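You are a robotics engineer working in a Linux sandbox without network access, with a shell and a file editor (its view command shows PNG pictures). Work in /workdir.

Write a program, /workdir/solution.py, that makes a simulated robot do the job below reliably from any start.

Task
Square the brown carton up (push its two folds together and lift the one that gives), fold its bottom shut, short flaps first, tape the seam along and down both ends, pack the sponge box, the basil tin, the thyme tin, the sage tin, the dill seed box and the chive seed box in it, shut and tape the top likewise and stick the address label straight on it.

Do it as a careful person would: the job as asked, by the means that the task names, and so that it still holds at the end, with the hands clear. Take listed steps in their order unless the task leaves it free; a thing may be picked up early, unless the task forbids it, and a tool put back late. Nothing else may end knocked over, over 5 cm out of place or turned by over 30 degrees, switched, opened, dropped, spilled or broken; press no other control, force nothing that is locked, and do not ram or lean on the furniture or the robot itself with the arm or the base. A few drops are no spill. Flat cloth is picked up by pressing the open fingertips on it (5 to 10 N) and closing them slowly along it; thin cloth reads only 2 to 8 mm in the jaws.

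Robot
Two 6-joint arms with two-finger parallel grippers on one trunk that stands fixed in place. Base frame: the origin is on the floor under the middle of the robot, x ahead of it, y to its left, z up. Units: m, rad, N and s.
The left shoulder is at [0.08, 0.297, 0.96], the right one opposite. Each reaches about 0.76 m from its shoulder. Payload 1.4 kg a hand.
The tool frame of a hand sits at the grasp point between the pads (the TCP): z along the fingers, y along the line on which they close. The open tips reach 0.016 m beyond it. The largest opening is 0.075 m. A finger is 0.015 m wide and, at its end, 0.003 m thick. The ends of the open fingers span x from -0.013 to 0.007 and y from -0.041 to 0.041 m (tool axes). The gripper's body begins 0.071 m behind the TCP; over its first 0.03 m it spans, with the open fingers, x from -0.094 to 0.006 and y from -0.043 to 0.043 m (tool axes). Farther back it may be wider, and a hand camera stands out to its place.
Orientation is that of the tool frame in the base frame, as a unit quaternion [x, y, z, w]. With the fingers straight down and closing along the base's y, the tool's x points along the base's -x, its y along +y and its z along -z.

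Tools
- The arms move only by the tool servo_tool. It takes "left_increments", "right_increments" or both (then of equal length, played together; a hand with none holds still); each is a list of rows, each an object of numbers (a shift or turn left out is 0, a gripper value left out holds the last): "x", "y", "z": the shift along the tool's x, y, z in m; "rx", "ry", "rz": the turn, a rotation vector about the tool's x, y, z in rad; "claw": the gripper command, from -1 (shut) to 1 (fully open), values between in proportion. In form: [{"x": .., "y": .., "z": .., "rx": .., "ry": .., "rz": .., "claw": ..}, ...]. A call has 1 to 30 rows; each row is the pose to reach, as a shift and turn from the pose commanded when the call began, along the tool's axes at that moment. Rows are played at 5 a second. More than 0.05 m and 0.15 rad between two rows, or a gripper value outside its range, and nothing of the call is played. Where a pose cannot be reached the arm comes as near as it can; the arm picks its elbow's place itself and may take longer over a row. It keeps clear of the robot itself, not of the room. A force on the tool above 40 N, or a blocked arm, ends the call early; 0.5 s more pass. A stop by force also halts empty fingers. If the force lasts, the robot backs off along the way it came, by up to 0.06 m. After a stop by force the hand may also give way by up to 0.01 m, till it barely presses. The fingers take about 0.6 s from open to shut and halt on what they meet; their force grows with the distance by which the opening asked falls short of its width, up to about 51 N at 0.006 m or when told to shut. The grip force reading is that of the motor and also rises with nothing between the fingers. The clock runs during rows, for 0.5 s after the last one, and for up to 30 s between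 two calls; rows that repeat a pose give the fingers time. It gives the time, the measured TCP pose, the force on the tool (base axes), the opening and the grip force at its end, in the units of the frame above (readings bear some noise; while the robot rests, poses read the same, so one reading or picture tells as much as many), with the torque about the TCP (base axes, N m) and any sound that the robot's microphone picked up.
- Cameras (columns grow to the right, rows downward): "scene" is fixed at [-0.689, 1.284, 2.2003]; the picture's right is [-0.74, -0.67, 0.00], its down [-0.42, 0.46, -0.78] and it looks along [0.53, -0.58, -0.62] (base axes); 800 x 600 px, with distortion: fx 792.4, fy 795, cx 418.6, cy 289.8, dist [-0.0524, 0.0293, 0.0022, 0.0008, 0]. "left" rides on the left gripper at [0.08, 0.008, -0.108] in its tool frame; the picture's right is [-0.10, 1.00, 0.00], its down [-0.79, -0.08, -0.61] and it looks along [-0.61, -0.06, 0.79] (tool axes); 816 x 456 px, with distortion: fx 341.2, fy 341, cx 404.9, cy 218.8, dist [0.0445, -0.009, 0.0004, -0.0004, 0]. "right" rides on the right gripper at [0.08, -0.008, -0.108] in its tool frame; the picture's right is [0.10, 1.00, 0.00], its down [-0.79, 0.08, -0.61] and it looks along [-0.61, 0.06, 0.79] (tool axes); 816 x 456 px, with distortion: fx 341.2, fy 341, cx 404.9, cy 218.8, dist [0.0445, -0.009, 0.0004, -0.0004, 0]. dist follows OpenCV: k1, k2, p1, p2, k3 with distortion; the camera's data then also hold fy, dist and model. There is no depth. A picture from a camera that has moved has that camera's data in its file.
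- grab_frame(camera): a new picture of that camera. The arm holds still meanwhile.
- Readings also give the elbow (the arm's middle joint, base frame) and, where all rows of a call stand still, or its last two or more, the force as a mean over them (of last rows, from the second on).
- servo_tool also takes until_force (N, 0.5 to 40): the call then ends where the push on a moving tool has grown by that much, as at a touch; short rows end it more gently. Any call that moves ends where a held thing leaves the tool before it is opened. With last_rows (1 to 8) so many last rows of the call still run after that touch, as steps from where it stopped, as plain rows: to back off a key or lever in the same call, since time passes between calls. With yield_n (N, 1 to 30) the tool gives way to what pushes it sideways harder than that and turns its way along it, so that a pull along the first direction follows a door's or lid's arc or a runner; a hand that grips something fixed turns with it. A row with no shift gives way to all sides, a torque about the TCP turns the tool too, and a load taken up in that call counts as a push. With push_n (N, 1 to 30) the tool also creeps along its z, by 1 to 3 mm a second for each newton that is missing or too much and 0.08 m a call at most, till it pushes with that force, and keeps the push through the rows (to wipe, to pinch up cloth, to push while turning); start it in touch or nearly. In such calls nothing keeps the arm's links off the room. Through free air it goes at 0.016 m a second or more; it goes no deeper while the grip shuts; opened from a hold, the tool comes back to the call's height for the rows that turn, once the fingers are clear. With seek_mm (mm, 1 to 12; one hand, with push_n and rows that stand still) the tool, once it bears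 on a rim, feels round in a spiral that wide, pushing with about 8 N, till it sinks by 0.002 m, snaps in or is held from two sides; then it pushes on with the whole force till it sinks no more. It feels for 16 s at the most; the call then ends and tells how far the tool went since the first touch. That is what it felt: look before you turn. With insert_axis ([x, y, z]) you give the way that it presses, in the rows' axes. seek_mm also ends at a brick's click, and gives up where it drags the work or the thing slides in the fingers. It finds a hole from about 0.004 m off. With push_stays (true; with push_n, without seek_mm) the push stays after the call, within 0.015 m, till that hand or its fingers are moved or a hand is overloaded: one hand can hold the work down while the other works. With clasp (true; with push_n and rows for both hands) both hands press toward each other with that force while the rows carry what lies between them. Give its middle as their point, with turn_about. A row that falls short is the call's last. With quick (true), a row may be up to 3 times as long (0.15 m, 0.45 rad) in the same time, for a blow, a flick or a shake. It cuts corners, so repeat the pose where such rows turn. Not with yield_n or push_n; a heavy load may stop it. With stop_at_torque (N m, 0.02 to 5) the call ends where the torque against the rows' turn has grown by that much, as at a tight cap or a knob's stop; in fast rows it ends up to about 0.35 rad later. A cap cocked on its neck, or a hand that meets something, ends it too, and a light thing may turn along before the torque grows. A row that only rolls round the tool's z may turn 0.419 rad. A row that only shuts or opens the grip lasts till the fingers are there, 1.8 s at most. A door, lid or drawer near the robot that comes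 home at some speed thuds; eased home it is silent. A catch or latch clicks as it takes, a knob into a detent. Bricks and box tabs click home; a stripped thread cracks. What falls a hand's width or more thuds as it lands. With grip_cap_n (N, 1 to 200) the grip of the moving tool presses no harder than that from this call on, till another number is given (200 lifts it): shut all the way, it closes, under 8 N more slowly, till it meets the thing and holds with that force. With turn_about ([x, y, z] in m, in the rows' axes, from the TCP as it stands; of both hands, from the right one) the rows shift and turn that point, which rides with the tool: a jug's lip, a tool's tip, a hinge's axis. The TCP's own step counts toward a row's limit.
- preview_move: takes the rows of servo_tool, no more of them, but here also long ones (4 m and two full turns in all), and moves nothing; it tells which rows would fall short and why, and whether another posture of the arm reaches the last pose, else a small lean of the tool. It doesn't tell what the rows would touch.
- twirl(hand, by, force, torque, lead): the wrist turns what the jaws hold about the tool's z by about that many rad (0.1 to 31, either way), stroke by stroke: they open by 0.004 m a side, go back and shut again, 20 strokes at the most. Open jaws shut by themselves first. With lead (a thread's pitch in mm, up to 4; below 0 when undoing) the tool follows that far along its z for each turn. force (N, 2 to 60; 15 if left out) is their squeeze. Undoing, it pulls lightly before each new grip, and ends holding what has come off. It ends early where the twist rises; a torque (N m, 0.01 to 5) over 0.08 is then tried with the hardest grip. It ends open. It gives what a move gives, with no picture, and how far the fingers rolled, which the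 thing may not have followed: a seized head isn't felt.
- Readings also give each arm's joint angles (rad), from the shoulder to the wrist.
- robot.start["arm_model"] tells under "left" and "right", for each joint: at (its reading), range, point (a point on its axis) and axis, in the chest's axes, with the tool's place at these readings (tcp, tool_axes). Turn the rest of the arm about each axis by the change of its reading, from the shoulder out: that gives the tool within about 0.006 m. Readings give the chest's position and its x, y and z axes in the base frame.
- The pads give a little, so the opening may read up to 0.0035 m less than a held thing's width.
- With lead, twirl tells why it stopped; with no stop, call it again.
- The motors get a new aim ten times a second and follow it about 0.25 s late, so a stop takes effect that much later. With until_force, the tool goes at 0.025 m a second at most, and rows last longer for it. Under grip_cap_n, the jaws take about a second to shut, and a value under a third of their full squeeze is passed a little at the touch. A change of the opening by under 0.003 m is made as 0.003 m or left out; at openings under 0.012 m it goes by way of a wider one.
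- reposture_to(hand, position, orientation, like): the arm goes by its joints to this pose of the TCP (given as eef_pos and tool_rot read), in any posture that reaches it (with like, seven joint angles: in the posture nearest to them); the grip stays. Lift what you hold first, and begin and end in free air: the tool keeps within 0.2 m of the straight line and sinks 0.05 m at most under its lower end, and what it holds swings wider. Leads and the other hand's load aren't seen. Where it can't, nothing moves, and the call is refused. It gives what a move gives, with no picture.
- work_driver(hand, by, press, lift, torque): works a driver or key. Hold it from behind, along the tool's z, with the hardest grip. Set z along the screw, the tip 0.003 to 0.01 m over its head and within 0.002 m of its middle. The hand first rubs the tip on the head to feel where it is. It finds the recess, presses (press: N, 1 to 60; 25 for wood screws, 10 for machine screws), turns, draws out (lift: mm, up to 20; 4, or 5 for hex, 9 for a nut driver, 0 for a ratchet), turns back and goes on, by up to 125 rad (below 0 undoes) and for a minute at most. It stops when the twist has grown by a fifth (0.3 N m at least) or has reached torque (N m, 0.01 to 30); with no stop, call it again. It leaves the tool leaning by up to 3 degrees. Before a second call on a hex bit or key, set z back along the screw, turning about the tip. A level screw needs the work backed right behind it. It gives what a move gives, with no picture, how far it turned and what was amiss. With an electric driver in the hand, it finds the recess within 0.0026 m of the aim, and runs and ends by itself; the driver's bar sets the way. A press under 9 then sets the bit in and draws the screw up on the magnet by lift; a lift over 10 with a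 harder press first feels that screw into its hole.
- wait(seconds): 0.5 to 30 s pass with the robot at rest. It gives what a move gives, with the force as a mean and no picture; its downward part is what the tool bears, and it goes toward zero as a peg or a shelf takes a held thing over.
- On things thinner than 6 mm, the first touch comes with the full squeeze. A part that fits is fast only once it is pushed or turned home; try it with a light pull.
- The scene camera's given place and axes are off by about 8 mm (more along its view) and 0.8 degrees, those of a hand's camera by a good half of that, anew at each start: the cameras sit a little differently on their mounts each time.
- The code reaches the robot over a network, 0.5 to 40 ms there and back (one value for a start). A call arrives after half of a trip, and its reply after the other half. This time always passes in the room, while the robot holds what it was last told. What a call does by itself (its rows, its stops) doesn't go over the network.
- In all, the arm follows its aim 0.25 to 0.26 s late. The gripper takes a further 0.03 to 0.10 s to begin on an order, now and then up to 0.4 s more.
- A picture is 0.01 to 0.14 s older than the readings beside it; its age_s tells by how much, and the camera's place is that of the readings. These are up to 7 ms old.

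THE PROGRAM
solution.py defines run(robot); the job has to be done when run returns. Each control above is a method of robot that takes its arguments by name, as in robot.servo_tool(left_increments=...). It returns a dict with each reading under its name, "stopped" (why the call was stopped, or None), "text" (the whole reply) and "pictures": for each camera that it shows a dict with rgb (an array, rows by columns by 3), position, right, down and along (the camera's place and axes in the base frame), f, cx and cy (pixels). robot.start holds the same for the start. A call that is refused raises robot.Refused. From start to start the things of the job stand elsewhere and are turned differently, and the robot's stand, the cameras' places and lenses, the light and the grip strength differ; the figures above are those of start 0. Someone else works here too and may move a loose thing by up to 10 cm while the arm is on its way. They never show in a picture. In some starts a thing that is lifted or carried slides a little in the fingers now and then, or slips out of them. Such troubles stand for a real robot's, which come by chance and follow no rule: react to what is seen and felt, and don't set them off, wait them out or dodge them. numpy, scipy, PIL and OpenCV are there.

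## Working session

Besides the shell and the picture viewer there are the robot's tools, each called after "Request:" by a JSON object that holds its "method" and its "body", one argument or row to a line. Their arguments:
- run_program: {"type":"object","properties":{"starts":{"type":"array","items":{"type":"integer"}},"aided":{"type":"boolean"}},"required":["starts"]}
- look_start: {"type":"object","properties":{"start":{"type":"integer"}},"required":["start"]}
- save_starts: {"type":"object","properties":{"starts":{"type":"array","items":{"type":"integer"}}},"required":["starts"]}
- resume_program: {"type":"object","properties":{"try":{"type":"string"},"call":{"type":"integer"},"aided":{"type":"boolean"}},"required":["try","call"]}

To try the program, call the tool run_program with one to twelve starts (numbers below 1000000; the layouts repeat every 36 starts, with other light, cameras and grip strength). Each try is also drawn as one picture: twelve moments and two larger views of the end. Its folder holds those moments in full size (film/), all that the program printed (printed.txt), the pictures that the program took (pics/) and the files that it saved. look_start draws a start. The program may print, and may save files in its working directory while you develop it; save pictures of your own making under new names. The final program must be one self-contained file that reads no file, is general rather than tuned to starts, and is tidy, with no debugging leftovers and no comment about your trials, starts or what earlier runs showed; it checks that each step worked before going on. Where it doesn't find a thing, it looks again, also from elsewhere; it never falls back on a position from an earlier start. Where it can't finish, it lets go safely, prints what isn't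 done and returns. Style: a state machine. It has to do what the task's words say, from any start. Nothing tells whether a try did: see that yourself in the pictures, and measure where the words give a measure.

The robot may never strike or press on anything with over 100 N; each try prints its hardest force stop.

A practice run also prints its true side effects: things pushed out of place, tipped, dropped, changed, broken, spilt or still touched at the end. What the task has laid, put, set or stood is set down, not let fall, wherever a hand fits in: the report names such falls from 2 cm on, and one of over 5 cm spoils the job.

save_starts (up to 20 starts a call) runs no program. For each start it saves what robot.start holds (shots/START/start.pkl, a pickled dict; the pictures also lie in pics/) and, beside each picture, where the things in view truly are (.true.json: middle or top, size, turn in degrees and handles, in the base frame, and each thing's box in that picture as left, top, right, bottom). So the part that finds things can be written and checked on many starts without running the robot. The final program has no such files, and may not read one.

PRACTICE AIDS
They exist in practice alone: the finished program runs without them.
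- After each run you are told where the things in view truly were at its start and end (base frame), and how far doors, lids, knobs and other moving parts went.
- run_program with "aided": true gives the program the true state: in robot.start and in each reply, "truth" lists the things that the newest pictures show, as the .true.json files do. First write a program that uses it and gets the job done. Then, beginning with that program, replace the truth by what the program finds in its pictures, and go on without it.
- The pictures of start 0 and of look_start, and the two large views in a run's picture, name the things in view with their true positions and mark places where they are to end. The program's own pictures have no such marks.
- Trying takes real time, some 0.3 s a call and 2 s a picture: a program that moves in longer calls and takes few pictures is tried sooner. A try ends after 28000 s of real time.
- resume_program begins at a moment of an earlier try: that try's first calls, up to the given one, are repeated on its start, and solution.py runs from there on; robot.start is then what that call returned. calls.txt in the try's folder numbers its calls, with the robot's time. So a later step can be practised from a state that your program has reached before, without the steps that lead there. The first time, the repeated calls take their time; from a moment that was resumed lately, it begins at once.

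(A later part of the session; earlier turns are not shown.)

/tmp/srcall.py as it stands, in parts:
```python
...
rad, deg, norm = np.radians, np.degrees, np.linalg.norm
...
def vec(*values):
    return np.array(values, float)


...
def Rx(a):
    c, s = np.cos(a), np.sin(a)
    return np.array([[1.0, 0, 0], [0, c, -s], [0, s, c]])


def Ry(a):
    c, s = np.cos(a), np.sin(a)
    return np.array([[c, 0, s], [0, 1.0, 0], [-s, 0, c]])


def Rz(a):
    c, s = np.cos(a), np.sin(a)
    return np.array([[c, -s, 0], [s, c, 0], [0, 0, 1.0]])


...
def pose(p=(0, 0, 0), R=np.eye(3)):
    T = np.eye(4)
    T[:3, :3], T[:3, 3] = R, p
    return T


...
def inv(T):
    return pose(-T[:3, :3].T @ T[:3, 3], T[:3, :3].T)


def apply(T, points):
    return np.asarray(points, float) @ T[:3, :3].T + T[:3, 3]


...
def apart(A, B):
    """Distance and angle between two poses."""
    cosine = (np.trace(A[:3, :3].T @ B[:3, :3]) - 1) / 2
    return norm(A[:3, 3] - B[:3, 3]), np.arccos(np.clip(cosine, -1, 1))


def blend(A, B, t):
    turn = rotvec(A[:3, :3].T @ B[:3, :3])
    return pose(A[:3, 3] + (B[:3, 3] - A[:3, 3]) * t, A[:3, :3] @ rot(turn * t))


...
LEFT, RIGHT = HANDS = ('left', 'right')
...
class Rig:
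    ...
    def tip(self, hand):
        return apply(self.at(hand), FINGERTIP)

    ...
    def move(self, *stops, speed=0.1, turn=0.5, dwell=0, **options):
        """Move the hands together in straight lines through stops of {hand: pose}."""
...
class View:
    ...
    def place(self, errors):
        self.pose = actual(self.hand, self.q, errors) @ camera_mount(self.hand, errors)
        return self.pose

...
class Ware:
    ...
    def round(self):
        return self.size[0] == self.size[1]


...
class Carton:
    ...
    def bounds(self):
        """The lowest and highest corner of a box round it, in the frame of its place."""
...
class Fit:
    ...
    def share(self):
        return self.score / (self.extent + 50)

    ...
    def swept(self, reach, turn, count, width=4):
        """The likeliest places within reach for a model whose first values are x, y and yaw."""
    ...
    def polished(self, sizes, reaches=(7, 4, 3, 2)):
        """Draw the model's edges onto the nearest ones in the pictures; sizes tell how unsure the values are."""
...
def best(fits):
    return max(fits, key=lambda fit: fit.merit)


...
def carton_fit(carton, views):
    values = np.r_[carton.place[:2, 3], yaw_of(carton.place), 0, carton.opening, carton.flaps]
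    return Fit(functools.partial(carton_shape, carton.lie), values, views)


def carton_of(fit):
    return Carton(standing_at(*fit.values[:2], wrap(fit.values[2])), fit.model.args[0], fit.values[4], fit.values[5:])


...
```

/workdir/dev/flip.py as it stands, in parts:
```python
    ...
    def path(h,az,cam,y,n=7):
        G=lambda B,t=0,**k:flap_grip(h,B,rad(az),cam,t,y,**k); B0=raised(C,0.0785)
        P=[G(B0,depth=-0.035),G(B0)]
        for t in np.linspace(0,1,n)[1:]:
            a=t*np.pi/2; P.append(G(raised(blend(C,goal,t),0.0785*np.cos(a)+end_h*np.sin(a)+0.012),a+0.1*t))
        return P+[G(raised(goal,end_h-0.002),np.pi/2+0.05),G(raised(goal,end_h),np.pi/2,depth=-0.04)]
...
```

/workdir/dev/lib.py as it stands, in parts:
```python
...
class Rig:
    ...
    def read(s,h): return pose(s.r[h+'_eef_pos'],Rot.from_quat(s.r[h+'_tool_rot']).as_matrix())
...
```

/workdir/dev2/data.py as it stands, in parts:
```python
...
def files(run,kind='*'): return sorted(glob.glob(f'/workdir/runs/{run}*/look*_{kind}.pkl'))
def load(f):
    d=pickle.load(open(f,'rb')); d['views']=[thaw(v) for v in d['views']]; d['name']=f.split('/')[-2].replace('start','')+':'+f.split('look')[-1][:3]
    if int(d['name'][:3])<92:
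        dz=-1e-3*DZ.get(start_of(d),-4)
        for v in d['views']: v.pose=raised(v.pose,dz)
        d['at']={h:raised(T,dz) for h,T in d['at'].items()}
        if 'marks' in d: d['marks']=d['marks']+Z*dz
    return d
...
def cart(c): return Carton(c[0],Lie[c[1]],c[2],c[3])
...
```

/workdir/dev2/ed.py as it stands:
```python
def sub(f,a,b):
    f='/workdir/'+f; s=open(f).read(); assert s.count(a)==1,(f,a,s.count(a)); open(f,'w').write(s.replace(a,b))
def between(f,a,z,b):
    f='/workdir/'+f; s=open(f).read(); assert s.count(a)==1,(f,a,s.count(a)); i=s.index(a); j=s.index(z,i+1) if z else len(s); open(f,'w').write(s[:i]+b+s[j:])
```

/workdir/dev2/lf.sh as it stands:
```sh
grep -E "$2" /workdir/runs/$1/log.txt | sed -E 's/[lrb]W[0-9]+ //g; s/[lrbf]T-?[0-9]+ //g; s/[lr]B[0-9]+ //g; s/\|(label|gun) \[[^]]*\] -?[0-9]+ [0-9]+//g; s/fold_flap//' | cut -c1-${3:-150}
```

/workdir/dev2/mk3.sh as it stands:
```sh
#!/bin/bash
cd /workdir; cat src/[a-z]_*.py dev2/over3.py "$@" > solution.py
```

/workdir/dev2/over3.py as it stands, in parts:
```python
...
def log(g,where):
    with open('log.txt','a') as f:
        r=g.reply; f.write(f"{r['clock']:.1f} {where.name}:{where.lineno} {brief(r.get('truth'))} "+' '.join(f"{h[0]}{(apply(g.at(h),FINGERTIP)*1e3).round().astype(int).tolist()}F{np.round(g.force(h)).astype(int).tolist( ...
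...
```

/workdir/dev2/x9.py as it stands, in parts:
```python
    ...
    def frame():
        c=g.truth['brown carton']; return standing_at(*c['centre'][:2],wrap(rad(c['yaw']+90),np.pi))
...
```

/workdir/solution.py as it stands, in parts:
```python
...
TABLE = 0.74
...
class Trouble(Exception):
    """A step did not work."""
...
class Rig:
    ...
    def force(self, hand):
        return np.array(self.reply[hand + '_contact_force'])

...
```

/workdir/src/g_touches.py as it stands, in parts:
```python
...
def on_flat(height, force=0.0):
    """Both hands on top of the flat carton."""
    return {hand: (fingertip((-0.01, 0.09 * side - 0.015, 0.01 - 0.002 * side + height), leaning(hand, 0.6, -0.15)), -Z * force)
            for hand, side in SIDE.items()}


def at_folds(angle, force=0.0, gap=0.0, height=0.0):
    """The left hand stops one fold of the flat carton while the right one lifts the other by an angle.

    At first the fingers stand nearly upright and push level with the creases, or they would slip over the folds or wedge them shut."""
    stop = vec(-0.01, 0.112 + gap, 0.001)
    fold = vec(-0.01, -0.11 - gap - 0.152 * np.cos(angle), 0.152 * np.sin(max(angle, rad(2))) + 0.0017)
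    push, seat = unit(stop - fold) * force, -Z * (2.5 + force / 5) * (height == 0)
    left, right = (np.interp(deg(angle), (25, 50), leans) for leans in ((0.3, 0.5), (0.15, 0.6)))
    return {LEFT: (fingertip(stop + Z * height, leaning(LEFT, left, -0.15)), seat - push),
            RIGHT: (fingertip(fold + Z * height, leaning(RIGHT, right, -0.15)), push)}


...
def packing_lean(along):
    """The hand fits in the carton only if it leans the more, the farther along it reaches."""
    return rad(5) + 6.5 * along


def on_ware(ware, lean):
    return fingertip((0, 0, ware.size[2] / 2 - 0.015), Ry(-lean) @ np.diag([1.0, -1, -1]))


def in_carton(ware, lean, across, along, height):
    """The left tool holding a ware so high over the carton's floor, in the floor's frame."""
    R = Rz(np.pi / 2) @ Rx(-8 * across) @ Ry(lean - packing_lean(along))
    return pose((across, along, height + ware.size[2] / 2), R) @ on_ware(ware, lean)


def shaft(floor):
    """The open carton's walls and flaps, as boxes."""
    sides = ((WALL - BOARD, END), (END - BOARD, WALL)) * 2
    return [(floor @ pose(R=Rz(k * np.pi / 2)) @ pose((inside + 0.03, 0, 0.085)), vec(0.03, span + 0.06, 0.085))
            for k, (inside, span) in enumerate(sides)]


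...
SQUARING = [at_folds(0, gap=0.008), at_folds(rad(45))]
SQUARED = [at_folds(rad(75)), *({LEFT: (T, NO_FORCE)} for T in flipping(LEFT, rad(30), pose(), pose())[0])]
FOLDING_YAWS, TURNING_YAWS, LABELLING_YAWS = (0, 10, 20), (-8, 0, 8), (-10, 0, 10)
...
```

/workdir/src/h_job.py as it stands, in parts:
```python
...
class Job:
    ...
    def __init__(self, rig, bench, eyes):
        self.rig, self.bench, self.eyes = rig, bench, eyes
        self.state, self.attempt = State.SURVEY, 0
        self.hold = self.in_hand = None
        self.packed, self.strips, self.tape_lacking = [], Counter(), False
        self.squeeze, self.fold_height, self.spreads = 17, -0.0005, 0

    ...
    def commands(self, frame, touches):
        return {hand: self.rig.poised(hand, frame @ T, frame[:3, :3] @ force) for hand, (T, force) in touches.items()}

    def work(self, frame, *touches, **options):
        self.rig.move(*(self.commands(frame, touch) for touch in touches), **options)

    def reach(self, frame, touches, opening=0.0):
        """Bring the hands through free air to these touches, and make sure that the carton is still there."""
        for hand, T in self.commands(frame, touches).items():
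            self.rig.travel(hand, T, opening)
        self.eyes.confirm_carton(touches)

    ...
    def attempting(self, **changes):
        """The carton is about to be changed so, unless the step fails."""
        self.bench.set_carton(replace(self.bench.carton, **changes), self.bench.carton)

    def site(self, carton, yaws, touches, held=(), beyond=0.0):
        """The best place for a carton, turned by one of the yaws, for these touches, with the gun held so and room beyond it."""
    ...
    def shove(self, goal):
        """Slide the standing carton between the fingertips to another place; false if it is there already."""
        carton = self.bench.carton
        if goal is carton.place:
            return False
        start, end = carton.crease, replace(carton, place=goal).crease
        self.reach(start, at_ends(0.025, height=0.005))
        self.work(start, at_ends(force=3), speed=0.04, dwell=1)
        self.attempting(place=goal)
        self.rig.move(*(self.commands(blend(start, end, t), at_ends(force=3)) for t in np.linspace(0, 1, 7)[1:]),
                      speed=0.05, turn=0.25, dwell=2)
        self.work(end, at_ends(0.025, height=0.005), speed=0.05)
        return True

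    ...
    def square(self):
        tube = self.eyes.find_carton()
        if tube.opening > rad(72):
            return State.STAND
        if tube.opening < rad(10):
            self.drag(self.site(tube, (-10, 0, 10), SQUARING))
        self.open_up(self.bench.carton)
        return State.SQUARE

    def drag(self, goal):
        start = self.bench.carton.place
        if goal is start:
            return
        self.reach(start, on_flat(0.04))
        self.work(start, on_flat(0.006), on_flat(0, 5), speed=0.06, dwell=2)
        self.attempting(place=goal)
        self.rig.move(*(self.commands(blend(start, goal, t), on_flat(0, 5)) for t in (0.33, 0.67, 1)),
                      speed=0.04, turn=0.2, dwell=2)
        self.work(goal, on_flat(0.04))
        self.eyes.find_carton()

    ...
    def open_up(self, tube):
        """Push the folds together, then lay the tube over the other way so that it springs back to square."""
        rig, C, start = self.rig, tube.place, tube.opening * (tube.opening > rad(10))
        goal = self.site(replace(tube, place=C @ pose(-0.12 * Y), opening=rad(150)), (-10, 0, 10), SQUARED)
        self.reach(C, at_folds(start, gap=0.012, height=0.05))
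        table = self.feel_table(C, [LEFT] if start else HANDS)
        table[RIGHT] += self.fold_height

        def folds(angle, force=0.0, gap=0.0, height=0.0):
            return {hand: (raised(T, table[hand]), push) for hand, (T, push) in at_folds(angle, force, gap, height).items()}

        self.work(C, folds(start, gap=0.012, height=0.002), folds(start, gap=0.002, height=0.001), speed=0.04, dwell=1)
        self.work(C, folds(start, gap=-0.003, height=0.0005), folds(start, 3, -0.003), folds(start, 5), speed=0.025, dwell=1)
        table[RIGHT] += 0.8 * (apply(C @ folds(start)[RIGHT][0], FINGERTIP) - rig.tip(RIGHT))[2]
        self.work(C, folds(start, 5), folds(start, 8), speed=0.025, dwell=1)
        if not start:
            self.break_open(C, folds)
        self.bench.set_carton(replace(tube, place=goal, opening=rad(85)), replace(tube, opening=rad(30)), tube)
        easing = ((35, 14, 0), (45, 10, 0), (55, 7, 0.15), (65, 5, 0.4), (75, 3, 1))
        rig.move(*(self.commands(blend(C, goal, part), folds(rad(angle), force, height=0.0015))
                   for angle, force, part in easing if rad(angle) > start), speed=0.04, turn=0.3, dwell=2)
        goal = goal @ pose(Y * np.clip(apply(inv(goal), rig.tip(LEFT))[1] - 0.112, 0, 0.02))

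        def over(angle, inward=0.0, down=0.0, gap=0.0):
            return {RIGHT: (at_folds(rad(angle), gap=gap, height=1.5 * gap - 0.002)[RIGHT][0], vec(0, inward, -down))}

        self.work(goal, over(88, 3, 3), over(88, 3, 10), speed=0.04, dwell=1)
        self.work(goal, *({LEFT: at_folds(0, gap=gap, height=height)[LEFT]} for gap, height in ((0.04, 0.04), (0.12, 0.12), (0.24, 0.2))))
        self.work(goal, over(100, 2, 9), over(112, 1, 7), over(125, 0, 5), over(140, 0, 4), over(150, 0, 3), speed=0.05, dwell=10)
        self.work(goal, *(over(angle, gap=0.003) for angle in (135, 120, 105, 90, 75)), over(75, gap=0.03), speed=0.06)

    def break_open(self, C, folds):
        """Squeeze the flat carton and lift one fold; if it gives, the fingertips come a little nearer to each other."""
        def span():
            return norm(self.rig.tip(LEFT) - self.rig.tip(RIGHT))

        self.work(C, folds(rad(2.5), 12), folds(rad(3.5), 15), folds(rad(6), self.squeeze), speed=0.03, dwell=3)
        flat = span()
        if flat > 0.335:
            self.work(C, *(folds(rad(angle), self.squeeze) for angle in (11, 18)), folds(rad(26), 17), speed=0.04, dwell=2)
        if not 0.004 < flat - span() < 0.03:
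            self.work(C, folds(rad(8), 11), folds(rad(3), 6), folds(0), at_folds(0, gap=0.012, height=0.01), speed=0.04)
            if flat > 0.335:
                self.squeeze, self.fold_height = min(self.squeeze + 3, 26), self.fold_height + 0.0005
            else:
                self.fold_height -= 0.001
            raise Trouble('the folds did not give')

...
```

```bash
cd /workdir; dev2/lf.sh 100_start3 '^(12[0-5][0-9]|14[2-6][0-9])\.' 260 | sed -E 's/\|carton \[[^]]*\] -?[0-9]+ [0-9]+//; s/ r\[.*//; s/[bf]B[0-9]+ //g' | cut -c1-130; cat dev2/data.py | head -40
```

```text
1202.1 pick:2245   l[588, 284, 836]F[-3, -1, 1]w75
1202.1 # ware n1 share 0.78 cpu 2 sponge box moved [-5, 1, -1] ERR [-1, -2] -0 
1205.0 pick:2245   l[591, 285, 806]F[-7, -1, 0]w75
1205.0 # ware n1 share 0.75 cpu 2 sponge box moved [0, 0, 0] ERR [-1, -2] -0 
1208.3 pick:2247   l[591, 285, 775]F[5, 0, 1]w75
1211.4 pick:2248   l[592, 285, 775]F[1, -1, 0]w51
1214.6 pick:2254   l[590, 285, 833]F[6, 0, 0]w51
1223.9 stow:2282   l[459, 129, 986]F[-4, 2, -2]w51
1226.3 stow:2284  l[458, 129, 856]F[1, -1, 0]w51
1228.8 stow:2285  l[443, 117, 791]F[2, -2, 2]w51
1230.6 stow:2287  l[443, 117, 791]F[0, 0, 1]w60
1232.7 stow:2288  l[456, 127, 855]F[-5, 5, 0]w60
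1234.7 stow:2290  l[457, 127, 855]F[-3, 2, -1]w0
1240.3 stow:2291  l[452, 116, 816]F[-7, 5, 0]w0
1242.9 stow:2295   l[456, 130, 980]F[7, -5, 3]w0
1253.9 look:1317   l[363, 251, 979]F[2, 1, 0]w75
1426.8 pick:2245  l[594, 455, 813]F[9, 3, -1]w64
1426.8 # ware n1 share 0.73 cpu 1 dill seed box moved [-10, -1, -2] ERR [-8, -3] -0 
1431.3 pick:2245  l[608, 458, 790]F[-8, -2, 1]w64
1431.3 # ware n1 share 0.75 cpu 1 dill seed box moved [-2, 0, 0] ERR [-9, -3] -1 
1436.2 pick:2247  l[608, 460, 757]F[-6, -3, 0]w64
1439.2 pick:2248  l[611, 460, 761]F[-10, -3, 1]w41
1442.5 pick:2254  l[608, 458, 816]F[-1, 0, -2]w41
1449.2 stow:2282  l[462, 134, 963]F[3, -3, 0]w41
1451.2 stow:2284  l[459, 135, 869]F[-1, -1, 2]w41
1454.3 stow:2285  l[488, 97, 808]F[0, 0, 1]w41
1456.1 stow:2287  l[488, 97, 807]F[0, 0, 2]w50
1458.7 stow:2288  l[462, 134, 865]F[-5, 3, -1]w50
1460.4 stow:2295  l[460, 134, 961]F[8, -4, 2]w50
"""offline access to recorded looks"""
import sys,glob,pickle,os,importlib,time
os.environ.setdefault('OMP_NUM_THREADS','1'); os.environ.setdefault('OPENBLAS_NUM_THREADS','1')
sys.path.insert(0,'/workdir'); sys.path.insert(0,'/workdir/dev')
src=''.join(open(f).read() for f in sorted(glob.glob('/workdir/src/[a-z]_*.py')))
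open('/tmp/srcall.py','w').write(src); exec(compile(src,'/tmp/srcall.py','exec'),globals())
np.set_printoptions(precision=4,suppress=True,linewidth=200)
def thaw(d):
    v=View(dict(rgb=cv2.imdecode(d['png'],1),f=d['lens'][0,0],fy=d['lens'][1,1],cx=d['lens'][0,2],cy=d['lens'][1,2],dist=d['dist']),d['hand'],d['q'],np.zeros(15),d['opening'],d['other_arm']); v.pose=d['pose']; return v
def files(run,kind='*'): return sorted(glob.glob(f'/workdir/runs/{run}*/look*_{kind}.pkl'))
def load(f):
    d=pickle.load(open(f,'rb')); d['views']=[thaw(v) for v in d['views']]; d['name']=f.split('/')[-2].replace('start','')+':'+f.split('look')[-1][:3]
    if int(d['name'][:3])<92:
        dz=-1e-3*DZ.get(start_of(d),-4)
        for v in d['views']: v.pose=raised(v.pose,dz)
        d['at']={h:raised(T,dz) for h,T in d['at'].items()}
        if 'marks' in d: d['marks']=d['marks']+Z*dz
    return d
DZ={16:-4.2,18:-2.2,19:-2.4,3:-7.1,2:-2.6,5:-4.3,7:-4.5,0:-3.5}
def cart(c): return Carton(c[0],Lie[c[1]],c[2],c[3])
def bright(im,g=0.7): return (255*(im/255.)**g).astype('uint8')
def show(ims,cols=2,scale=1.0):
    ims=[cv2.resize(i,None,fx=scale,fy=scale,interpolation=cv2.INTER_AREA) for i in ims]; h=max(i.shape[0] for i in ims); w=max(i.shape[1] for i in ims); cols=min(cols,len(ims))
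    W=np.zeros((h*((len(ims)+cols-1)//cols),w*cols,3),'uint8')
    for k,i in enumerate(ims): W[k//cols*h:k//cols*h+i.shape[0],k%cols*w:k%cols*w+i.shape[1]]=i if i.ndim==3 else i[...,None]
    cv2.imwrite('/tmp/m.png',W[...,::-1])
def ortho(v,z=TABLE,x=(0.15,0.85),y=(-0.8,0.75),res=0.002):
    xs=np.arange(x[1],x[0],-res); ys=np.arange(y[1],y[0],-res); P=np.stack([*np.meshgrid(xs,ys,indexing='ij'),np.full((len(xs),len(ys)),z)],-1)
    return cv2.remap(v.rgb,v.project(P).astype('float32'),None,cv2.INTER_LINEAR)
def start_of(d): return int(d['name'].split('_')[1].split(':')[0])
def station_of(start):
    from lay import layout
    L=layout(start)['address label']; return standing_at(*L['centre'][:2],rad(L['yaw']+90),GUN_HEIGHT)@pose((0.005,0.137,0))
def cvals(c): return np.r_[c.place[:2,3],yaw_of(c.place),0,c.opening,c.flaps]
def overlay(fit,k,edges=False,crop=True,zoom=1):
    v=fit.views[k]; im=bright(v.rgb).copy(); im[~v.free]//=2
    if edges: im[v.edge_distance.min(0)==0]=(0,0,255)
    px,n,b,l=in_picture(v,fit.points[:,fit.seen[k]]); ev=lookup(v.evidence(1.3),b,px); ok=lookup(v.free[None],0,px)
    im=cv2.resize(im,None,fx=zoom,fy=zoom,interpolation=cv2.INTER_CUBIC)
    for p,e in zip(px[ok],ev[ok]): cv2.circle(im,tuple((((p+.5)*zoom-.5)*8).round().astype(int)),8,(0,255,0) if e>30 else (255,0,0),-1,cv2.LINE_AA,3)
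```

```bash
cd /workdir; cat > /tmp/e1.py <<'EOF'
import sys; sys.path.insert(0,'dev2')
from ed import *
between('src/g_touches.py','def in_carton(','def shaft(','''def in_carton(ware, lean, across, along, height):
    """The left tool holding a ware so high over the carton's floor, in the floor's frame.

    A ware that is set down aslant tips over its low edge, which is allowed for."""
    tilt = lean - packing_lean(along)
    along += 0.42 * (ware.size[2] * np.sin(tilt) + ware.size[0] * np.sign(tilt) * (1 - np.cos(tilt)))
    R = Rz(np.pi / 2) @ Rx(-8 * across) @ Ry(lean - packing_lean(along))
    return pose((across, along, height + ware.size[2] / 2), R) @ on_ware(ware, lean)


''')
EOF
python3 /tmp/e1.py; cat > dev2/cf.py <<'EOF'
from data import *
for f in [f for r in sys.argv[1:] for f in files(r,'confirm')]:
    d=load(f); c=cart(d['guesses'][0]); sizes=[0.004, 0.004, 0.02, 0.002, 0.02] + [0.03] * 4
    g=carton_fit(c,d['views']); here=g.polished(sizes)
    if here.share<0.25:
        there=best(fit.polished(sizes) for fit in g.swept(0.11,0.35,4,width=7)); m=carton_of(there)
        print(d['name'],round(d['clock']),c.lie.name,deg(c.flaps).round(),'here %.2f %.0f there %.2f %.0f'%(here.share,here.merit,there.share,there.merit),(apart(m.place,c.place)[0]*1e3).round(),round(deg(apart(m.place,c.place)[1])), 'ALARM'*bool(there.share > max(0.25, here.share + 0.1) and there.merit > here.merit + 100 and apart(m.place, c.place)[0] > 0.012))
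EOF
timeout 550 dev2/py dev2/cf.py 100_start3
```

```text
100_3:017 568 BOTTOM_UP [-4. 93.  3. 93.] here 0.22 109 there 0.30 273 14.0 4 
100_3:100 2244 UPRIGHT [-4. 79. 52. 95.] here 0.13 -81 there 0.26 194 21.0 5 ALARM
100_3:103 2314 UPRIGHT [-1. 79. 52. 95.] here 0.10 -139 there 0.25 191 16.0 4 ALARM
100_3:107 2388 UPRIGHT [-2. 78. 15. 94.] here 0.17 17 there 0.39 403 6.0 3 
100_3:108 2418 UPRIGHT [-2. 78. 52. 94.] here 0.22 103 there 0.21 86 10.0 3 
100_3:112 2502 UPRIGHT [ 1. 77. 12. 94.] here 0.18 31 there 0.30 262 13.0 4 ALARM
100_3:114 2551 UPRIGHT [ 2. 78. 11. 95.] here 0.22 107 there 0.36 378 12.0 4 ALARM
100_3:117 2626 UPRIGHT [ 2. 78. 52. 94.] here 0.00 -345 there 0.23 149 19.0 4 
100_3:122 2749 UPRIGHT [ 5. 78. 52. 94.] here -0.01 -383 there 0.29 277 26.0 1 ALARM
100_3:126 2821 UPRIGHT [ 5. 78. 14. 94.] here 0.16 -17 there 0.37 394 14.0 4 ALARM
```

```bash
cd /workdir; cat > dev2/ls.sh <<'EOF'
# ls.sh RUN from to : squaring log
awk -v a=$2 -v b=$3 '$1>=a && $1<=b' /workdir/runs/$1/log.txt | grep -vE ' look:| confirm ' | sed -E 's/[lrbf][TB]-?[0-9]+ //g; s/[rb]W[0-9]+ //g; s/\|(label|gun) \[[^]]*\] -?[0-9]+ [0-9]+//g; s/w0//g; s/open_up|break_open//; s/\|carton //; s/, /,/g; s/share.*TUBE//; s/\[ *-?[0-9]+\.[^]]*\]//2g' | cut -c1-${4:-135}
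EOF
chmod +x dev2/ls.sh; dev2/ls.sh 100_start8 200 500
```

```text
204.3 drag:1910 lW2 [0.419,0.025,0.742] -106 0  l[427,99,789]F[-2,0,1] r[304,-174,891]F[0,0,0]w75
208.4 drag:1910 lW2 [0.419,0.025,0.742] -106 0  l[427,100,789]F[-2,0,0] r[376,-72,794]F[-2,-2,0]
211.8 drag:1911 lW2 [0.419,0.025,0.742] -106 0  l[427,104,745]F[1,2,6] r[372,-77,750]F[-3,-3,12]
214.0 drag:1913 lW2 [0.419,0.025,0.742] -106 0  l[429,107,746]F[4,0,4] r[376,-77,749]F[-8,-4,12]
215.2 drag:1915 lW2 [0.42,0.025,0.742] -106 0  l[431,107,784]F[4,-1,-3] r[400,-72,792]F[2,0,-4]
223.8 # carton n2  [0.416 0.026] yaw -16 open 2  dz 1 vs guess [-11,-6,-6] ERR [-4,0,0]  2  
232.1 :1928 lW2 [0.42,0.025,0.742] -106 0  l[441,149,791]F[5,-1,-1] r[330,-175,890]F[1,0,-2]w75
237.4 :1928 lW2 [0.42,0.025,0.742] -106 0  l[441,149,791]F[2,-1,-1] r[331,-233,797]F[-2,-1,1]
241.7 feel_table:1921 lW2 [0.42,0.025,0.742] -106 0  l[440,150,737]F[-1,1,5] r[329,-235,738]F[-2,-2,13]
243.3 :1935 lW2 [0.42,0.025,0.742] -106 0  l[437,140,739]F[2,-1,0] r[334,-224,745]F[-3,-1,2]
245.3 :1936 lW2 [0.421,0.027,0.743] -106 1  l[436,135,738]F[0,4,4] r[336,-220,744]F[0,-4,0]
246.8 :1938 lW2 [0.421,0.027,0.743] -106 1  l[436,134,738]F[0,6,2] r[337,-219,745]F[-1,-6,0]
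249.8 :1960 lW2 [0.421,0.027,0.745] -106 0  l[435,130,738]F[8,16,4] r[342,-217,755]F[-4,-16,-2]
252.4 :1963 lW2 [0.42,0.029,0.759] -107 8  l[436,131,739]F[10,15,2] r[339,-210,804]F[-2,-19,2]
256.8 :1965 lW2 [0.41,-0.006,0.742] -107 0  l[440,148,749]F[0,0,-3] r[332,-233,757]F[3,2,-2]
256.8 # TROUBLE the folds did not give
258.2 back_off:536 lW2 [0.41,-0.006,0.742] -107 0  l[440,174,778]F[0,0,-3] r[332,-234,757]F[2,0,-2]
259.6 back_off:536 lW2 [0.41,-0.006,0.742] -107 0  l[440,174,778]F[2,-1,-2] r[332,-260,787]F[0,1,-3]
269.7 # carton n2  [ 0.406 -0.005] yaw -17 open 2  dz 2 vs guess [-1,-33,-1] ERR [-4,0,0]  2  
269.7 # STATE square 1
276.6 # carton n2  [ 0.407 -0.006] yaw -18 open 2  dz 2 vs guess [1,0,-1] ERR [-3,-1,-1]  2  
283.4 drag:1910 lW2 [0.41,-0.006,0.742] -107 0  l[421,68,790]F[-4,1,1] r[288,-203,888]F[0,0,0]w75
288.2 drag:1910 lW2 [0.41,-0.006,0.742] -107 0  l[421,68,790]F[-3,1,0] r[366,-103,792]F[1,0,1]
292.0 drag:1911 lW2 [0.41,-0.006,0.742] -107 0  l[421,73,745]F[3,1,5] r[361,-107,750]F[-1,-1,11]
294.2 drag:1913 lW2 [0.395,0.015,0.742] -99 0  l[393,95,746]F[5,0,4] r[359,-90,751]F[0,-7,13]
295.4 drag:1915 lW2 [0.391,0.016,0.742] -99 0  l[383,96,787]F[-2,0,-1] r[352,-86,790]F[1,0,-3]
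303.8 # carton n2  [0.389 0.016] yaw -9 open 2  dz 3 vs guess [9,0,1] ERR [-2,0,0]  2  
311.3 :1928 lW2 [0.391,0.016,0.742] -99 0  l[399,139,792]F[-3,1,1] r[279,-188,888]F[-1,1,2]w75
316.3 :1928 lW2 [0.391,0.016,0.742] -99 0  l[400,139,792]F[-2,1,0] r[335,-251,797]F[-2,-1,0]
320.7 feel_table:1921 lW2 [0.391,0.016,0.742] -99 0  l[397,143,738]F[-4,2,6] r[332,-254,738]F[-1,-1,16]
322.2 :1935 lW2 [0.391,0.016,0.742] -99 0  l[397,131,741]F[-1,1,1] r[335,-243,744]F[-2,-1,0]
324.0 :1936 lW2 [0.392,0.016,0.743] -99 0  l[396,126,739]F[-2,4,2] r[337,-238,745]F[-2,-5,0]
325.6 :1938 lW2 [0.393,0.017,0.743] -99 0  l[396,125,739]F[4,8,4] r[337,-237,744]F[-4,-10,2]
328.6 :1960 lW6 [0.395,0.017,0.743] -99 0  l[397,122,739]F[6,18,4] r[342,-232,755]F[-2,-21,-2]
331.0 :1963 lW26 [0.395,0.017,0.743] -99 1  l[398,123,740]F[4,14,0] r[344,-220,806]F[-2,-16,3]
336.0 :1943 lW82 [0.401,-0.108,0.747] -101 3  l[409,2,746]F[-4,4,1] r[361,-244,889]F[-2,0,1]
337.9 :1950 lW94 [0.401,-0.108,0.748] -101 3  l[409,2,746]F[-3,4,0] r[367,-214,890]F[-2,-1,9]
342.1 :1951 [0.401,-0.108,0.742] -101 0  l[451,247,940]F[-5,-1,-2] r[367,-214,890]F[-1,-2,9]
348.5 :1952 lW28 [0.451,0.146,0.742] -103 0  l[450,247,941]F[-2,0,0] r[386,-89,809]F[-2,-3,2]
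354.1 :1953 lW28 [0.451,0.146,0.742] -103 0   l[450,247,941]F[-2,0,-1] r[357,-277,931]F[0,1,-2]
354.1 # STATE square 2
386.0 # carton n4  [0.449 0.146] yaw -12 open 29  dz -2 vs guess [7,253,-2] ERR [-2,-1,1]  28  
394.4 :1928 lW28 [0.451,0.146,0.742] -103 0 l[467,270,793]F[-4,0,2] r[300,40,977]F[0,3,0]w75
401.9 :1928 lW28 [0.451,0.146,0.742] -103 0 l[467,270,793]F[-3,-1,0] r[384,-102,865]F[-6,-2,-1]
405.9 feel_table:1921 lW28 [0.451,0.146,0.742] -103 0  l[471,260,747]F[-2,-2,3] r[385,-102,865]F[-1,0,0] STOP stopped in row 9 (left ha
405.9 # TROUBLE a hand met something
408.0 back_off:536 lW28 [0.451,0.146,0.742] -103 0  l[490,279,778]F[-2,-1,0] r[385,-102,865]F[0,-1,0]
409.4 back_off:536 lW28 [0.451,0.146,0.742] -103 0  l[483,293,813]F[-1,0,-2] r[385,-102,865]F[-1,0,0]
420.8 # carton n2  [0.449 0.146] yaw -13 open 28  dz 1 vs guess [0,0,0] ERR [-2,0,0]  28  
420.8 # STATE square 3
426.6 # carton n2  [0.448 0.146] yaw -13 open 28  dz 1 vs guess [-1,0,0] ERR [-3,0,0]  28  
435.3 :1928 lW28 [0.451,0.146,0.742] -103 0 l[467,269,791]F[-6,0,1] r[349,-50,923]F[0,0,1]w75
439.6 :1928 lW28 [0.451,0.146,0.742] -103 0 l[467,269,791]F[-4,-1,1] r[383,-102,863]F[3,1,-1]
443.9 feel_table:1921 lW28 [0.451,0.146,0.742] -103 0 l[466,270,745]F[-3,5,20] r[383,-102,863]F[2,2,0]
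447.9 :1935 lW28 [0.451,0.146,0.742] -103 0 l[467,259,750]F[-8,1,1] r[385,-92,815]F[-3,-2,0]
456.9 :1936 lW29 [0.451,0.146,0.742] -103 0 l[469,249,747]F[-6,4,4] r[387,-87,814]F[2,-2,2]
458.6 :1938 lW29 [0.451,0.146,0.742] -103 0 l[468,246,749]F[-2,6,3] r[389,-86,815]F[-2,-8,3]
469.6 :1943 lW80 [0.42,-0.057,0.742] -100 0 l[429,54,755]F[-5,3,2] r[388,-190,890]F[-5,0,0]
471.6 :1950 lW93 [0.42,-0.059,0.742] -100 0 l[430,55,755]F[-4,4,2] r[392,-160,890]F[-2,-1,9]
475.5 :1951 [0.42,-0.059,0.742] -100 0 l[473,301,942]F[-7,-2,-2] r[392,-160,890]F[-1,-1,9]
481.9 :1952 lW135 [0.439,-0.004,0.742] -100 0 l[473,301,941]F[-4,-1,-1] r[423,-7,844]F[-1,-9,25]
487.5 :1953 lW87 [0.426,-0.037,0.742] -100 0  l[473,301,941]F[-3,0,-1] r[382,-223,931]F[3,1,-1]
487.5 # STATE square 4
495.9 # carton n2  [ 0.422 -0.036] yaw -10 open 87  dz 1 vs guess [-2,11,0] ERR [-4,0,0]  87  
495.9 # STATE stand 0
```

```bash
cd /workdir; dev2/ls.sh 100_start6 170 420 | grep -vE 'drag|back_off|:1928' | cut -c1-112; echo; dev2/ls.sh 100_start5 170 460 | grep -vE 'drag|back_off|:1928' | cut -c1-112
```

```text
195.0 # carton n2  [0.43  0.125] yaw 2 open 2  dz 2 vs guess [0,0,0] ERR [-3,0,0]  2  
211.8 feel_table:1921 lW2 [0.433,0.125,0.742] -88 0  l[415,252,738]F[1,1,7] r[429,-150,738]F[2,-1,9]
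213.4 :1935 lW2 [0.433,0.125,0.742] -88 0  l[417,241,739]F[-4,1,2] r[429,-141,743]F[2,2,-1]
215.2 :1936 lW2 [0.434,0.127,0.742] -87 0  l[417,236,739]F[2,5,5] r[429,-133,744]F[-3,-5,-1]
216.8 :1938 lW2 [0.435,0.127,0.742] -87 0  l[416,234,739]F[-2,8,3] r[430,-131,744]F[0,-8,2]
219.5 :1960 lW5 [0.437,0.127,0.742] -87 0  l[416,232,740]F[2,16,6] r[433,-127,753]F[4,-14,-2]
222.1 :1963 lW26 [0.439,0.127,0.743] -87 0  l[417,232,740]F[-6,16,3] r[433,-114,804]F[1,-17,4]
226.9 :1943 lW55 [0.445,0.0,0.779] -87 15 l[421,107,745]F[-4,3,0] r[430,-141,885]F[3,-1,-1]
228.8 :1950 lW57 [0.447,0.007,0.783] -86 19 l[423,112,742]F[-4,2,-1] r[428,-120,881]F[-1,-2,2]
233.0 :1951 [0.441,0.124,0.742] -90 0  l[411,358,941]F[-4,-1,-1] r[428,-120,880]F[0,-1,2]
239.3 :1952 lW19 [0.441,0.124,0.742] -90 0 l[411,358,941]F[-3,-1,0] r[420,20,810]F[-2,-1,2]
244.9 :1953 [0.441,0.124,0.742] -90 0  l[411,358,941]F[-3,-1,0] r[432,-175,930]F[-2,1,-2]
244.9 # STATE square 1
268.7 # carton n4  [0.438 0.123] yaw -1 open 20  dz -0 vs guess [7,117,-3] ERR [-3,-1,-1]  19  
286.1 feel_table:1921 lW19 [0.441,0.124,0.742] -90 0   l[428,248,738]F[-3,1,9] r[426,-142,844]F[-4,-1,0]
288.6 :1935 lW19 [0.441,0.124,0.742] -90 0   l[428,247,738]F[3,6,6] r[424,-133,794]F[-4,-1,0]
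290.4 :1936 lW22 [0.442,0.134,0.742] -91 0   l[428,243,738]F[1,8,10] r[427,-116,795]F[0,-1,0]
291.9 :1938 lW21 [0.442,0.134,0.742] -91 0   l[427,242,738]F[0,12,9] r[428,-115,795]F[3,-3,1]
297.6 :1943 lW81 [0.438,-0.003,0.746] -93 2  l[428,108,745]F[-3,3,0] r[423,-142,890]F[0,-2,-2]
299.5 :1950 lW94 [0.438,-0.004,0.746] -93 2  l[428,108,745]F[-3,3,-1] r[425,-111,890]F[0,-1,10]
303.6 :1951 [0.438,-0.003,0.742] -93 0   l[430,357,941]F[-4,-2,-2] r[425,-111,890]F[0,-1,11]
310.0 :1952 lW76 [0.446,0.15,0.742] -94 0  l[430,356,941]F[-1,0,0] r[424,15,809]F[-3,-3,0]
315.6 :1953 lW47 [0.448,0.15,0.742] -93 0   l[430,356,941]F[0,-1,0] r[425,-177,929]F[0,0,-2]
315.6 # STATE square 2
340.1 # carton n4  [0.447 0.151] yaw -3 open 47  dz 1 vs guess [8,148,-2] ERR [-2,1,0]  47  
360.6 feel_table:1921 lW47 [0.448,0.15,0.742] -93 0 l[441,276,744]F[2,-2,20] r[424,-75,903]F[-4,-1,0]
363.4 :1935 lW47 [0.448,0.15,0.742] -93 0 l[443,268,747]F[-4,1,4] r[422,-64,854]F[-2,-1,1]
365.1 :1936 lW50 [0.448,0.15,0.742] -93 0 l[442,259,746]F[-2,6,6] r[425,-56,855]F[0,-2,2]
366.5 :1938 lW51 [0.448,0.15,0.742] -93 0 l[442,259,746]F[-4,7,4] r[425,-52,857]F[-4,-8,6]
371.2 :1943 lW81 [0.442,-0.008,0.742] -90 0 l[431,104,752]F[-4,6,3] r[430,-141,891]F[0,-2,2]
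373.2 :1950 lW93 [0.442,-0.011,0.742] -90 0 l[431,104,751]F[-4,4,2] r[429,-114,890]F[-3,-2,9]
377.1 :1951 [0.442,-0.011,0.742] -90 0  l[432,352,940]F[-7,-4,-2] r[429,-114,890]F[-3,-2,10]
383.5 :1952 [0.45,0.044,0.742] -90 0 l[433,352,940]F[-3,-1,-1] r[432,40,844]F[-1,-9,26]
389.3 :1953 [0.443,0.009,0.742] -90 0  l[433,352,940]F[-2,-1,-1] r[431,-179,932]F[7,0,0]
389.3 # STATE square 3
397.0 # carton n2  [0.442 0.008] yaw 1 open 88  dz 2 vs guess [2,8,1] ERR [-1,-1,1]  87  
397.0 # STATE stand 0
405.6 stand:1985 lW87 [0.443,0.009,0.742] -90 0   l[350,167,1004]F[-1,-1,-1]w75 r[330,-329,962]F[-4,0,-2]w75
414.7 stand:1986 lW87 [0.443,0.009,0.742] -90 0  l[297,33,904]F[0,-2,2]w40 r[330,-329,963]F[-2,0,-1]w75

198.4 # carton n2  [0.512 0.144] yaw -19 open 3  dz 1 vs guess [-2,0,0] ERR [-5,-2,0]  2  
227.5 # carton n2  [0.514 0.161] yaw -15 open 2  dz 0 vs guess [3,-6,-5] ERR [-2,0,0]  2  
244.7 feel_table:1921 lW2 [0.516,0.161,0.742] -105 0  l[535,285,737]F[-6,0,4] r[431,-104,738]F[-5,-2,9]
246.2 :1935 lW2 [0.516,0.161,0.742] -105 0  l[534,279,738]F[6,4,3] r[438,-92,746]F[-2,-2,2]
248.2 :1936 lW2 [0.519,0.166,0.742] -105 0  l[532,274,737]F[-5,3,4] r[442,-83,746]F[3,-2,-2]
249.8 :1938 lW2 [0.519,0.167,0.743] -105 0  l[531,272,737]F[2,8,5] r[443,-82,745]F[1,-5,2]
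253.0 :1960 lW6 [0.52,0.167,0.743] -104 0  l[530,269,738]F[1,17,4] r[446,-78,756]F[2,-13,-1]
255.6 :1963 lW26 [0.519,0.166,0.743] -104 1  l[530,269,738]F[-1,15,4] r[449,-65,806]F[-4,-18,3]
260.4 :1943 lW80 [0.484,0.043,0.744] -105 1  l[499,152,740]F[8,3,-4] r[438,-91,889]F[3,-1,3]
262.5 :1950 lW92 [0.483,0.042,0.744] -105 1  l[499,151,740]F[5,3,-3] r[445,-64,890]F[1,-2,9]
266.8 :1951 [0.483,0.042,0.742] -105 0  l[563,389,941]F[-9,-4,-3] r[445,-64,890]F[2,-1,9]
273.2 :1952 lW58 [0.535,0.229,0.742] -106 0  l[564,389,942]F[-6,-1,-1] r[474,60,808]F[-5,-4,1]
278.8 :1953 lW43 [0.535,0.23,0.742] -106 0   l[564,389,942]F[-4,-1,0] r[429,-126,928]F[4,1,-1]
278.8 # STATE square 1
311.5 # carton n4  [0.531 0.229] yaw -16 open 44  dz -2 vs guess [0,190,-1] ERR [-3,-2,0]  43  
333.0 feel_table:1921 lW43 [0.535,0.23,0.742] -106 0  l[551,350,743]F[2,-2,15] r[458,9,897]F[1,2,0]
336.1 :1935 lW43 [0.535,0.23,0.742] -106 0  l[554,342,745]F[-11,-2,2] r[462,18,849]F[-3,-3,-1]
338.4 :1936 lW35 [0.529,0.217,0.742] -106 0  l[546,323,745]F[7,2,4] r[468,32,852]F[5,3,-1]
340.0 :1938 lW33 [0.524,0.207,0.742] -105 0  l[537,311,747]F[-11,-1,2] r[473,41,855]F[2,1,1]
346.6 :1943 lW9 [0.485,0.088,0.742] -105 0  l[490,158,753]F[6,1,-1] r[490,-83,888]F[-5,0,-1]
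348.7 :1950 lW9 [0.485,0.088,0.742] -105 0  l[490,158,753]F[5,1,-1] r[488,-63,878]F[1,0,1]
352.7 :1951 [0.485,0.088,0.742] -105 0   l[491,412,941]F[-8,-4,-2] r[488,-63,878]F[0,-1,0]
359.1 :1952 lW14 [0.485,0.088,0.742] -105 0  l[491,412,941]F[-4,-2,-2] r[486,74,806]F[6,3,-1]
364.7 :1953 [0.485,0.088,0.742] -105 0   l[491,412,941]F[-3,-2,-1] r[490,-121,930]F[-2,-1,-2]
364.7 # STATE square 2
387.6 # carton n4  [0.481 0.088] yaw -15 open 14  dz 1 vs guess [-19,28,-15] ERR [-4,-1,0]  14  
413.5 feel_table:1921 lW14 [0.485,0.088,0.742] -105 0  l[503,212,737]F[0,1,6] r[401,-169,830]F[-2,0,1]
416.1 :1935 lW14 [0.485,0.088,0.742] -105 0  l[503,210,738]F[6,6,4] r[404,-161,780]F[-4,-1,1]
418.1 :1936 lW15 [0.485,0.091,0.742] -105 0  l[500,198,738]F[6,4,5] r[408,-153,780]F[-1,-4,1]
419.6 :1938 lW14 [0.485,0.091,0.742] -105 0  l[499,197,738]F[-2,9,4] r[407,-152,780]F[-3,-8,1]
424.8 :1943 lW81 [0.453,0.01,0.745] -91 2  l[441,121,743]F[4,2,-5] r[441,-127,890]F[-4,-2,0]
426.8 :1950 lW94 [0.453,0.01,0.745] -90 2  l[441,121,743]F[4,1,-4] r[441,-97,891]F[-2,-2,9]
431.1 :1951 [0.453,0.01,0.742] -90 0   l[442,370,940]F[-3,-1,-2] r[441,-97,891]F[-2,-1,9]
437.4 :1952 [0.465,0.059,0.742] -87 0  l[442,369,940]F[-1,-1,-1] r[448,54,844]F[-2,-10,24]
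443.0 :1953 [0.458,0.033,0.742] -87 0   l[443,369,940]F[-1,-1,0] r[443,-162,928]F[-2,1,-2]
443.0 # STATE square 3
450.6 # carton n2  [0.456 0.031] yaw 3 open 87  dz 2 vs guess [4,13,3] ERR [-2,-2,0]  87  
450.6 # STATE stand 0
458.9 stand:1985 lW87 [0.458,0.033,0.742] -87 0  l[380,153,964]F[1,2,0]w75 r[330,-329,963]F[-1,2,-2]w75
```

```bash
cd /workdir; cat > /tmp/e1.py <<'EOF'
import sys; sys.path.insert(0,'dev2')
from ed import *
sub('src/g_touches.py','''    left, right = (np.interp(deg(angle), (25, 50), leans) for leans in ((0.3, 0.5), (0.15, 0.6)))''',
'''    left, right = (np.interp(deg(angle), (25, 50, 88), leans) for leans in ((0.3, 0.5, 0.8), (0.15, 0.6, 0.6)))''')
sub('src/g_touches.py','SQUARED = [at_folds(rad(75)), *(','SQUARED = [at_folds(rad(75)), at_folds(rad(100)), *(')
sub('src/h_job.py','easing = ((35, 14, 0), (45, 10, 0), (55, 7, 0.15), (65, 5, 0.4), (75, 3, 1))','easing = ((35, 14, 0), (45, 11, 0), (55, 9, 0.15), (65, 7, 0.4), (75, 5.5, 1))')
between('src/h_job.py','        goal = goal @ pose(Y * np.clip(apply(inv(goal), rig.tip(LEFT))','    def break_open','''        self.bend_over(goal @ pose(Y * np.clip(apply(inv(goal), rig.tip(LEFT))[1] - 0.112, -0.01, 0.02)))

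    def bend_over(self, C):
        """Lay the tube over the other way, so that it springs back to square; till it is past upright, the left hand keeps it from sliding."""
        def over(angle, inward=0.0, down=0.0, gap=0.0):
            return {RIGHT: (at_folds(rad(angle), gap=gap, height=1.5 * gap - 0.002)[RIGHT][0], vec(0, inward, -down))}

        def stop(force, gap=0.0, height=0.004):
            return {LEFT: at_folds(rad(100), force, gap, height)[LEFT]}

        self.work(C, over(88, 3, 3) | stop(3), over(88, 3, 10) | stop(2), over(100, 2, 11), speed=0.04, dwell=1)
        self.work(C, stop(0, 0.04, 0.04), stop(0, 0.12, 0.12), {LEFT: at_folds(0, gap=0.24, height=0.2)[LEFT]})
        self.work(C, over(112, 1, 10), over(125, 0, 7), over(137, 0, 4), over(146, 0, 3), speed=0.05, dwell=10)
        self.work(C, *(over(angle, gap=0.003) for angle in (135, 120, 105, 90, 75)), over(75, gap=0.03), speed=0.06)

''')
sub('src/h_job.py','"""Push the folds together, then lay the tube over the other way so that it springs back to square."""','"""Push the folds together and lift the one that gives."""')
sub('src/h_job.py','''        if tube.opening < rad(10):
            self.drag(self.site(tube, (-10, 0, 10), SQUARING))
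''','''        goal = self.site(tube, (-10, 0, 10), SQUARING)
        if any(vec(*apart(goal, tube.place)) > vec(0.01, rad(4)) * (1 if tube.opening < rad(10) else 5)):
            self.drag(goal)
''')
sub('src/h_job.py','''        start = self.bench.carton.place
        if goal is start:
            return
        self.reach(start, on_flat(0.04))
''','''        """Press the carton flat and slide it to another place."""
        start = self.bench.carton.place
        self.reach(start, on_flat(0.03 + self.bench.carton.bounds[1][2]))
''')
sub('src/h_job.py','''        self.work(goal, on_flat(0.04))
''','''        self.work(goal, on_flat(0.07))
''')
sub('src/h_job.py','self.attempting(place=goal)\n        self.rig.move(*(self.commands(blend(start, goal, t), on_flat(0, 5))','self.attempting(place=goal, opening=self.bench.carton.opening / 2)\n        self.rig.move(*(self.commands(blend(start, goal, t), on_flat(0, 5))')
sub('src/h_job.py','self.squeeze, self.fold_height, self.spreads = 17,','self.squeeze, self.fold_height, self.spreads = 18.5,')
EOF
python3 /tmp/e1.py; sed -n '/    def square/,/def break_open/p' src/h_job.py | head -50; dev2/mk3.sh; cat dev2/an.py
```

```text
    def square(self):
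        tube = self.eyes.find_carton()
        if tube.opening > rad(72):
            return State.STAND
        goal = self.site(tube, (-10, 0, 10), SQUARING)
        if any(vec(*apart(goal, tube.place)) > vec(0.01, rad(4)) * (1 if tube.opening < rad(10) else 5)):
            self.drag(goal)
        self.open_up(self.bench.carton)
        return State.SQUARE

    def drag(self, goal):
        """Press the carton flat and slide it to another place."""
        start = self.bench.carton.place
        self.reach(start, on_flat(0.03 + self.bench.carton.bounds[1][2]))
        self.work(start, on_flat(0.006), on_flat(0, 5), speed=0.06, dwell=2)
        self.attempting(place=goal, opening=self.bench.carton.opening / 2)
        self.rig.move(*(self.commands(blend(start, goal, t), on_flat(0, 5)) for t in (0.33, 0.67, 1)),
                      speed=0.04, turn=0.2, dwell=2)
        self.work(goal, on_flat(0.07))
        self.eyes.find_carton()

    def feel_table(self, C, hands):
        """How much higher than reckoned each of these hands finds the table, beside the flat carton's folds."""
        touches = {hand: at_folds(0, gap=0.012)[hand][0] for hand in hands}
        self.work(C, {hand: (raised(T, -apply(T, FINGERTIP)[2] - 0.003), -3 * Z) for hand, T in touches.items()}, speed=0.04, dwell=2)
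        return Counter({hand: self.rig.tip(hand)[2] - TABLE - 0.0007 for hand in hands})

    def open_up(self, tube):
        """Push the folds together and lift the one that gives."""
        rig, C, start = self.rig, tube.place, tube.opening * (tube.opening > rad(10))
        goal = self.site(replace(tube, place=C @ pose(-0.12 * Y), opening=rad(150)), (-10, 0, 10), SQUARED)
        self.reach(C, at_folds(start, gap=0.012, height=0.05))
        table = self.feel_table(C, [LEFT] if start else HANDS)
        table[RIGHT] += self.fold_height

        def folds(angle, force=0.0, gap=0.0, height=0.0):
            return {hand: (raised(T, table[hand]), push) for hand, (T, push) in at_folds(angle, force, gap, height).items()}

        self.work(C, folds(start, gap=0.012, height=0.002), folds(start, gap=0.002, height=0.001), speed=0.04, dwell=1)
        self.work(C, folds(start, gap=-0.003, height=0.0005), folds(start, 3, -0.003), folds(start, 5), speed=0.025, dwell=1)
        table[RIGHT] += 0.8 * (apply(C @ folds(start)[RIGHT][0], FINGERTIP) - rig.tip(RIGHT))[2]
        self.work(C, folds(start, 5), folds(start, 8), speed=0.025, dwell=1)
        if not start:
            self.break_open(C, folds)
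        self.bench.set_carton(replace(tube, place=goal, opening=rad(85)), replace(tube, opening=rad(30)), tube)
        easing = ((35, 14, 0), (45, 11, 0), (55, 9, 0.15), (65, 7, 0.4), (75, 5.5, 1))
        rig.move(*(self.commands(blend(C, goal, part), folds(rad(angle), force, height=0.0015))
                   for angle, force, part in easing if rad(angle) > start), speed=0.04, turn=0.3, dwell=2)
        self.bend_over(goal @ pose(Y * np.clip(apply(inv(goal), rig.tip(LEFT))[1] - 0.112, -0.01, 0.02)))

import sys,re,glob
for run in sys.argv[1:]:
  for f in sorted(glob.glob(f'/workdir/runs/{run}*/log.txt')):
    print('==',f.split('/')[-2]); seq=[]; sh={}
    for l in open(f):
        t=l.split()[0].split('.')[0]
        if 'STOP' in l or 'out of reach,' in l: print('  ',t,l.split()[1],re.sub(r' \(the readings.*|approached as far as the arm can|: the force on the tool passed its limit at','',re.search(r'(STOP|out of reach).*',l).group(0))[:130])
        if ' # ' not in l: continue
        l=l.strip(); w=l.split(); kind=w[2]
        if kind=='STATE': seq.append(w[3]+w[4]); continue
        if kind=='TROUBLE': print('  ',l); continue
        n=int(w[3][1:]); s=float(w[5]); sh.setdefault(kind,[]).append(s)
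        get=lambda key:(lambda m:[int(x) for x in m.group(1).split(',')] if m else [0,0,0])(re.search(key+r' \[([-\d, ]+)\]',l))
        e,mv=get('ERR'),get('(?:moved|vs guess)'); odd=max(map(abs,e[:2]))>6 or (e[2:] or [0])[0]**2>9 or max(map(abs,mv[:2]))>25 or abs(mv[2])>12 or 'TROUBLE' in l or 'bare True' in l
        odd|=kind in ('gun','ware') and n>1 or kind in('carton','ends') and n>2
        if kind in ('hold','hanging'): print('  ',t,kind,s,' '.join(w[8:]))
        elif kind=='ends' and not odd: print('  ',t,'ends',l[l.index('bare'):].replace(' ','').replace('0.','.'))
        elif odd: print('  ',t,re.sub(r'cpu \d+ |dz -?\d+ |share ','',' '.join(w[2:])).replace('. ',' ').replace('  ',' ')[:170])
    print('  ',' '.join(s for s in seq if s[-1] not in '01'),'| min share',{k:min(v) for k,v in sh.items() if k not in('confirm','survey','hold','hanging')})
```

```bash
cd /workdir; cat > /tmp/e1.py <<'EOF'
import sys; sys.path.insert(0,'dev2')
from ed import *
sub('src/h_job.py','''        self.work(C, over(88, 3, 3) | stop(3), over(88, 3, 10) | stop(2), over(100, 2, 11), speed=0.04, dwell=1)
''','''        self.work(C, over(88, 3, 3) | stop(3), over(88, 3, 10) | stop(2), speed=0.04, dwell=1)
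        if self.rig.tip(RIGHT)[2] < TABLE + 0.146 and self.rig.force(RIGHT)[2] < 5:
            self.work(C, *(over(angle, gap=0.003) for angle in (70, 50, 30)), over(30, gap=0.03), speed=0.06)
            raise Trouble('the carton did not come upright')
        self.work(C, over(100, 2, 11), speed=0.04, dwell=1)
''')
EOF
python3 /tmp/e1.py; dev2/mk3.sh; python3 -c "import ast;ast.parse(open('solution.py').read())"
```

```text
(no output)
```

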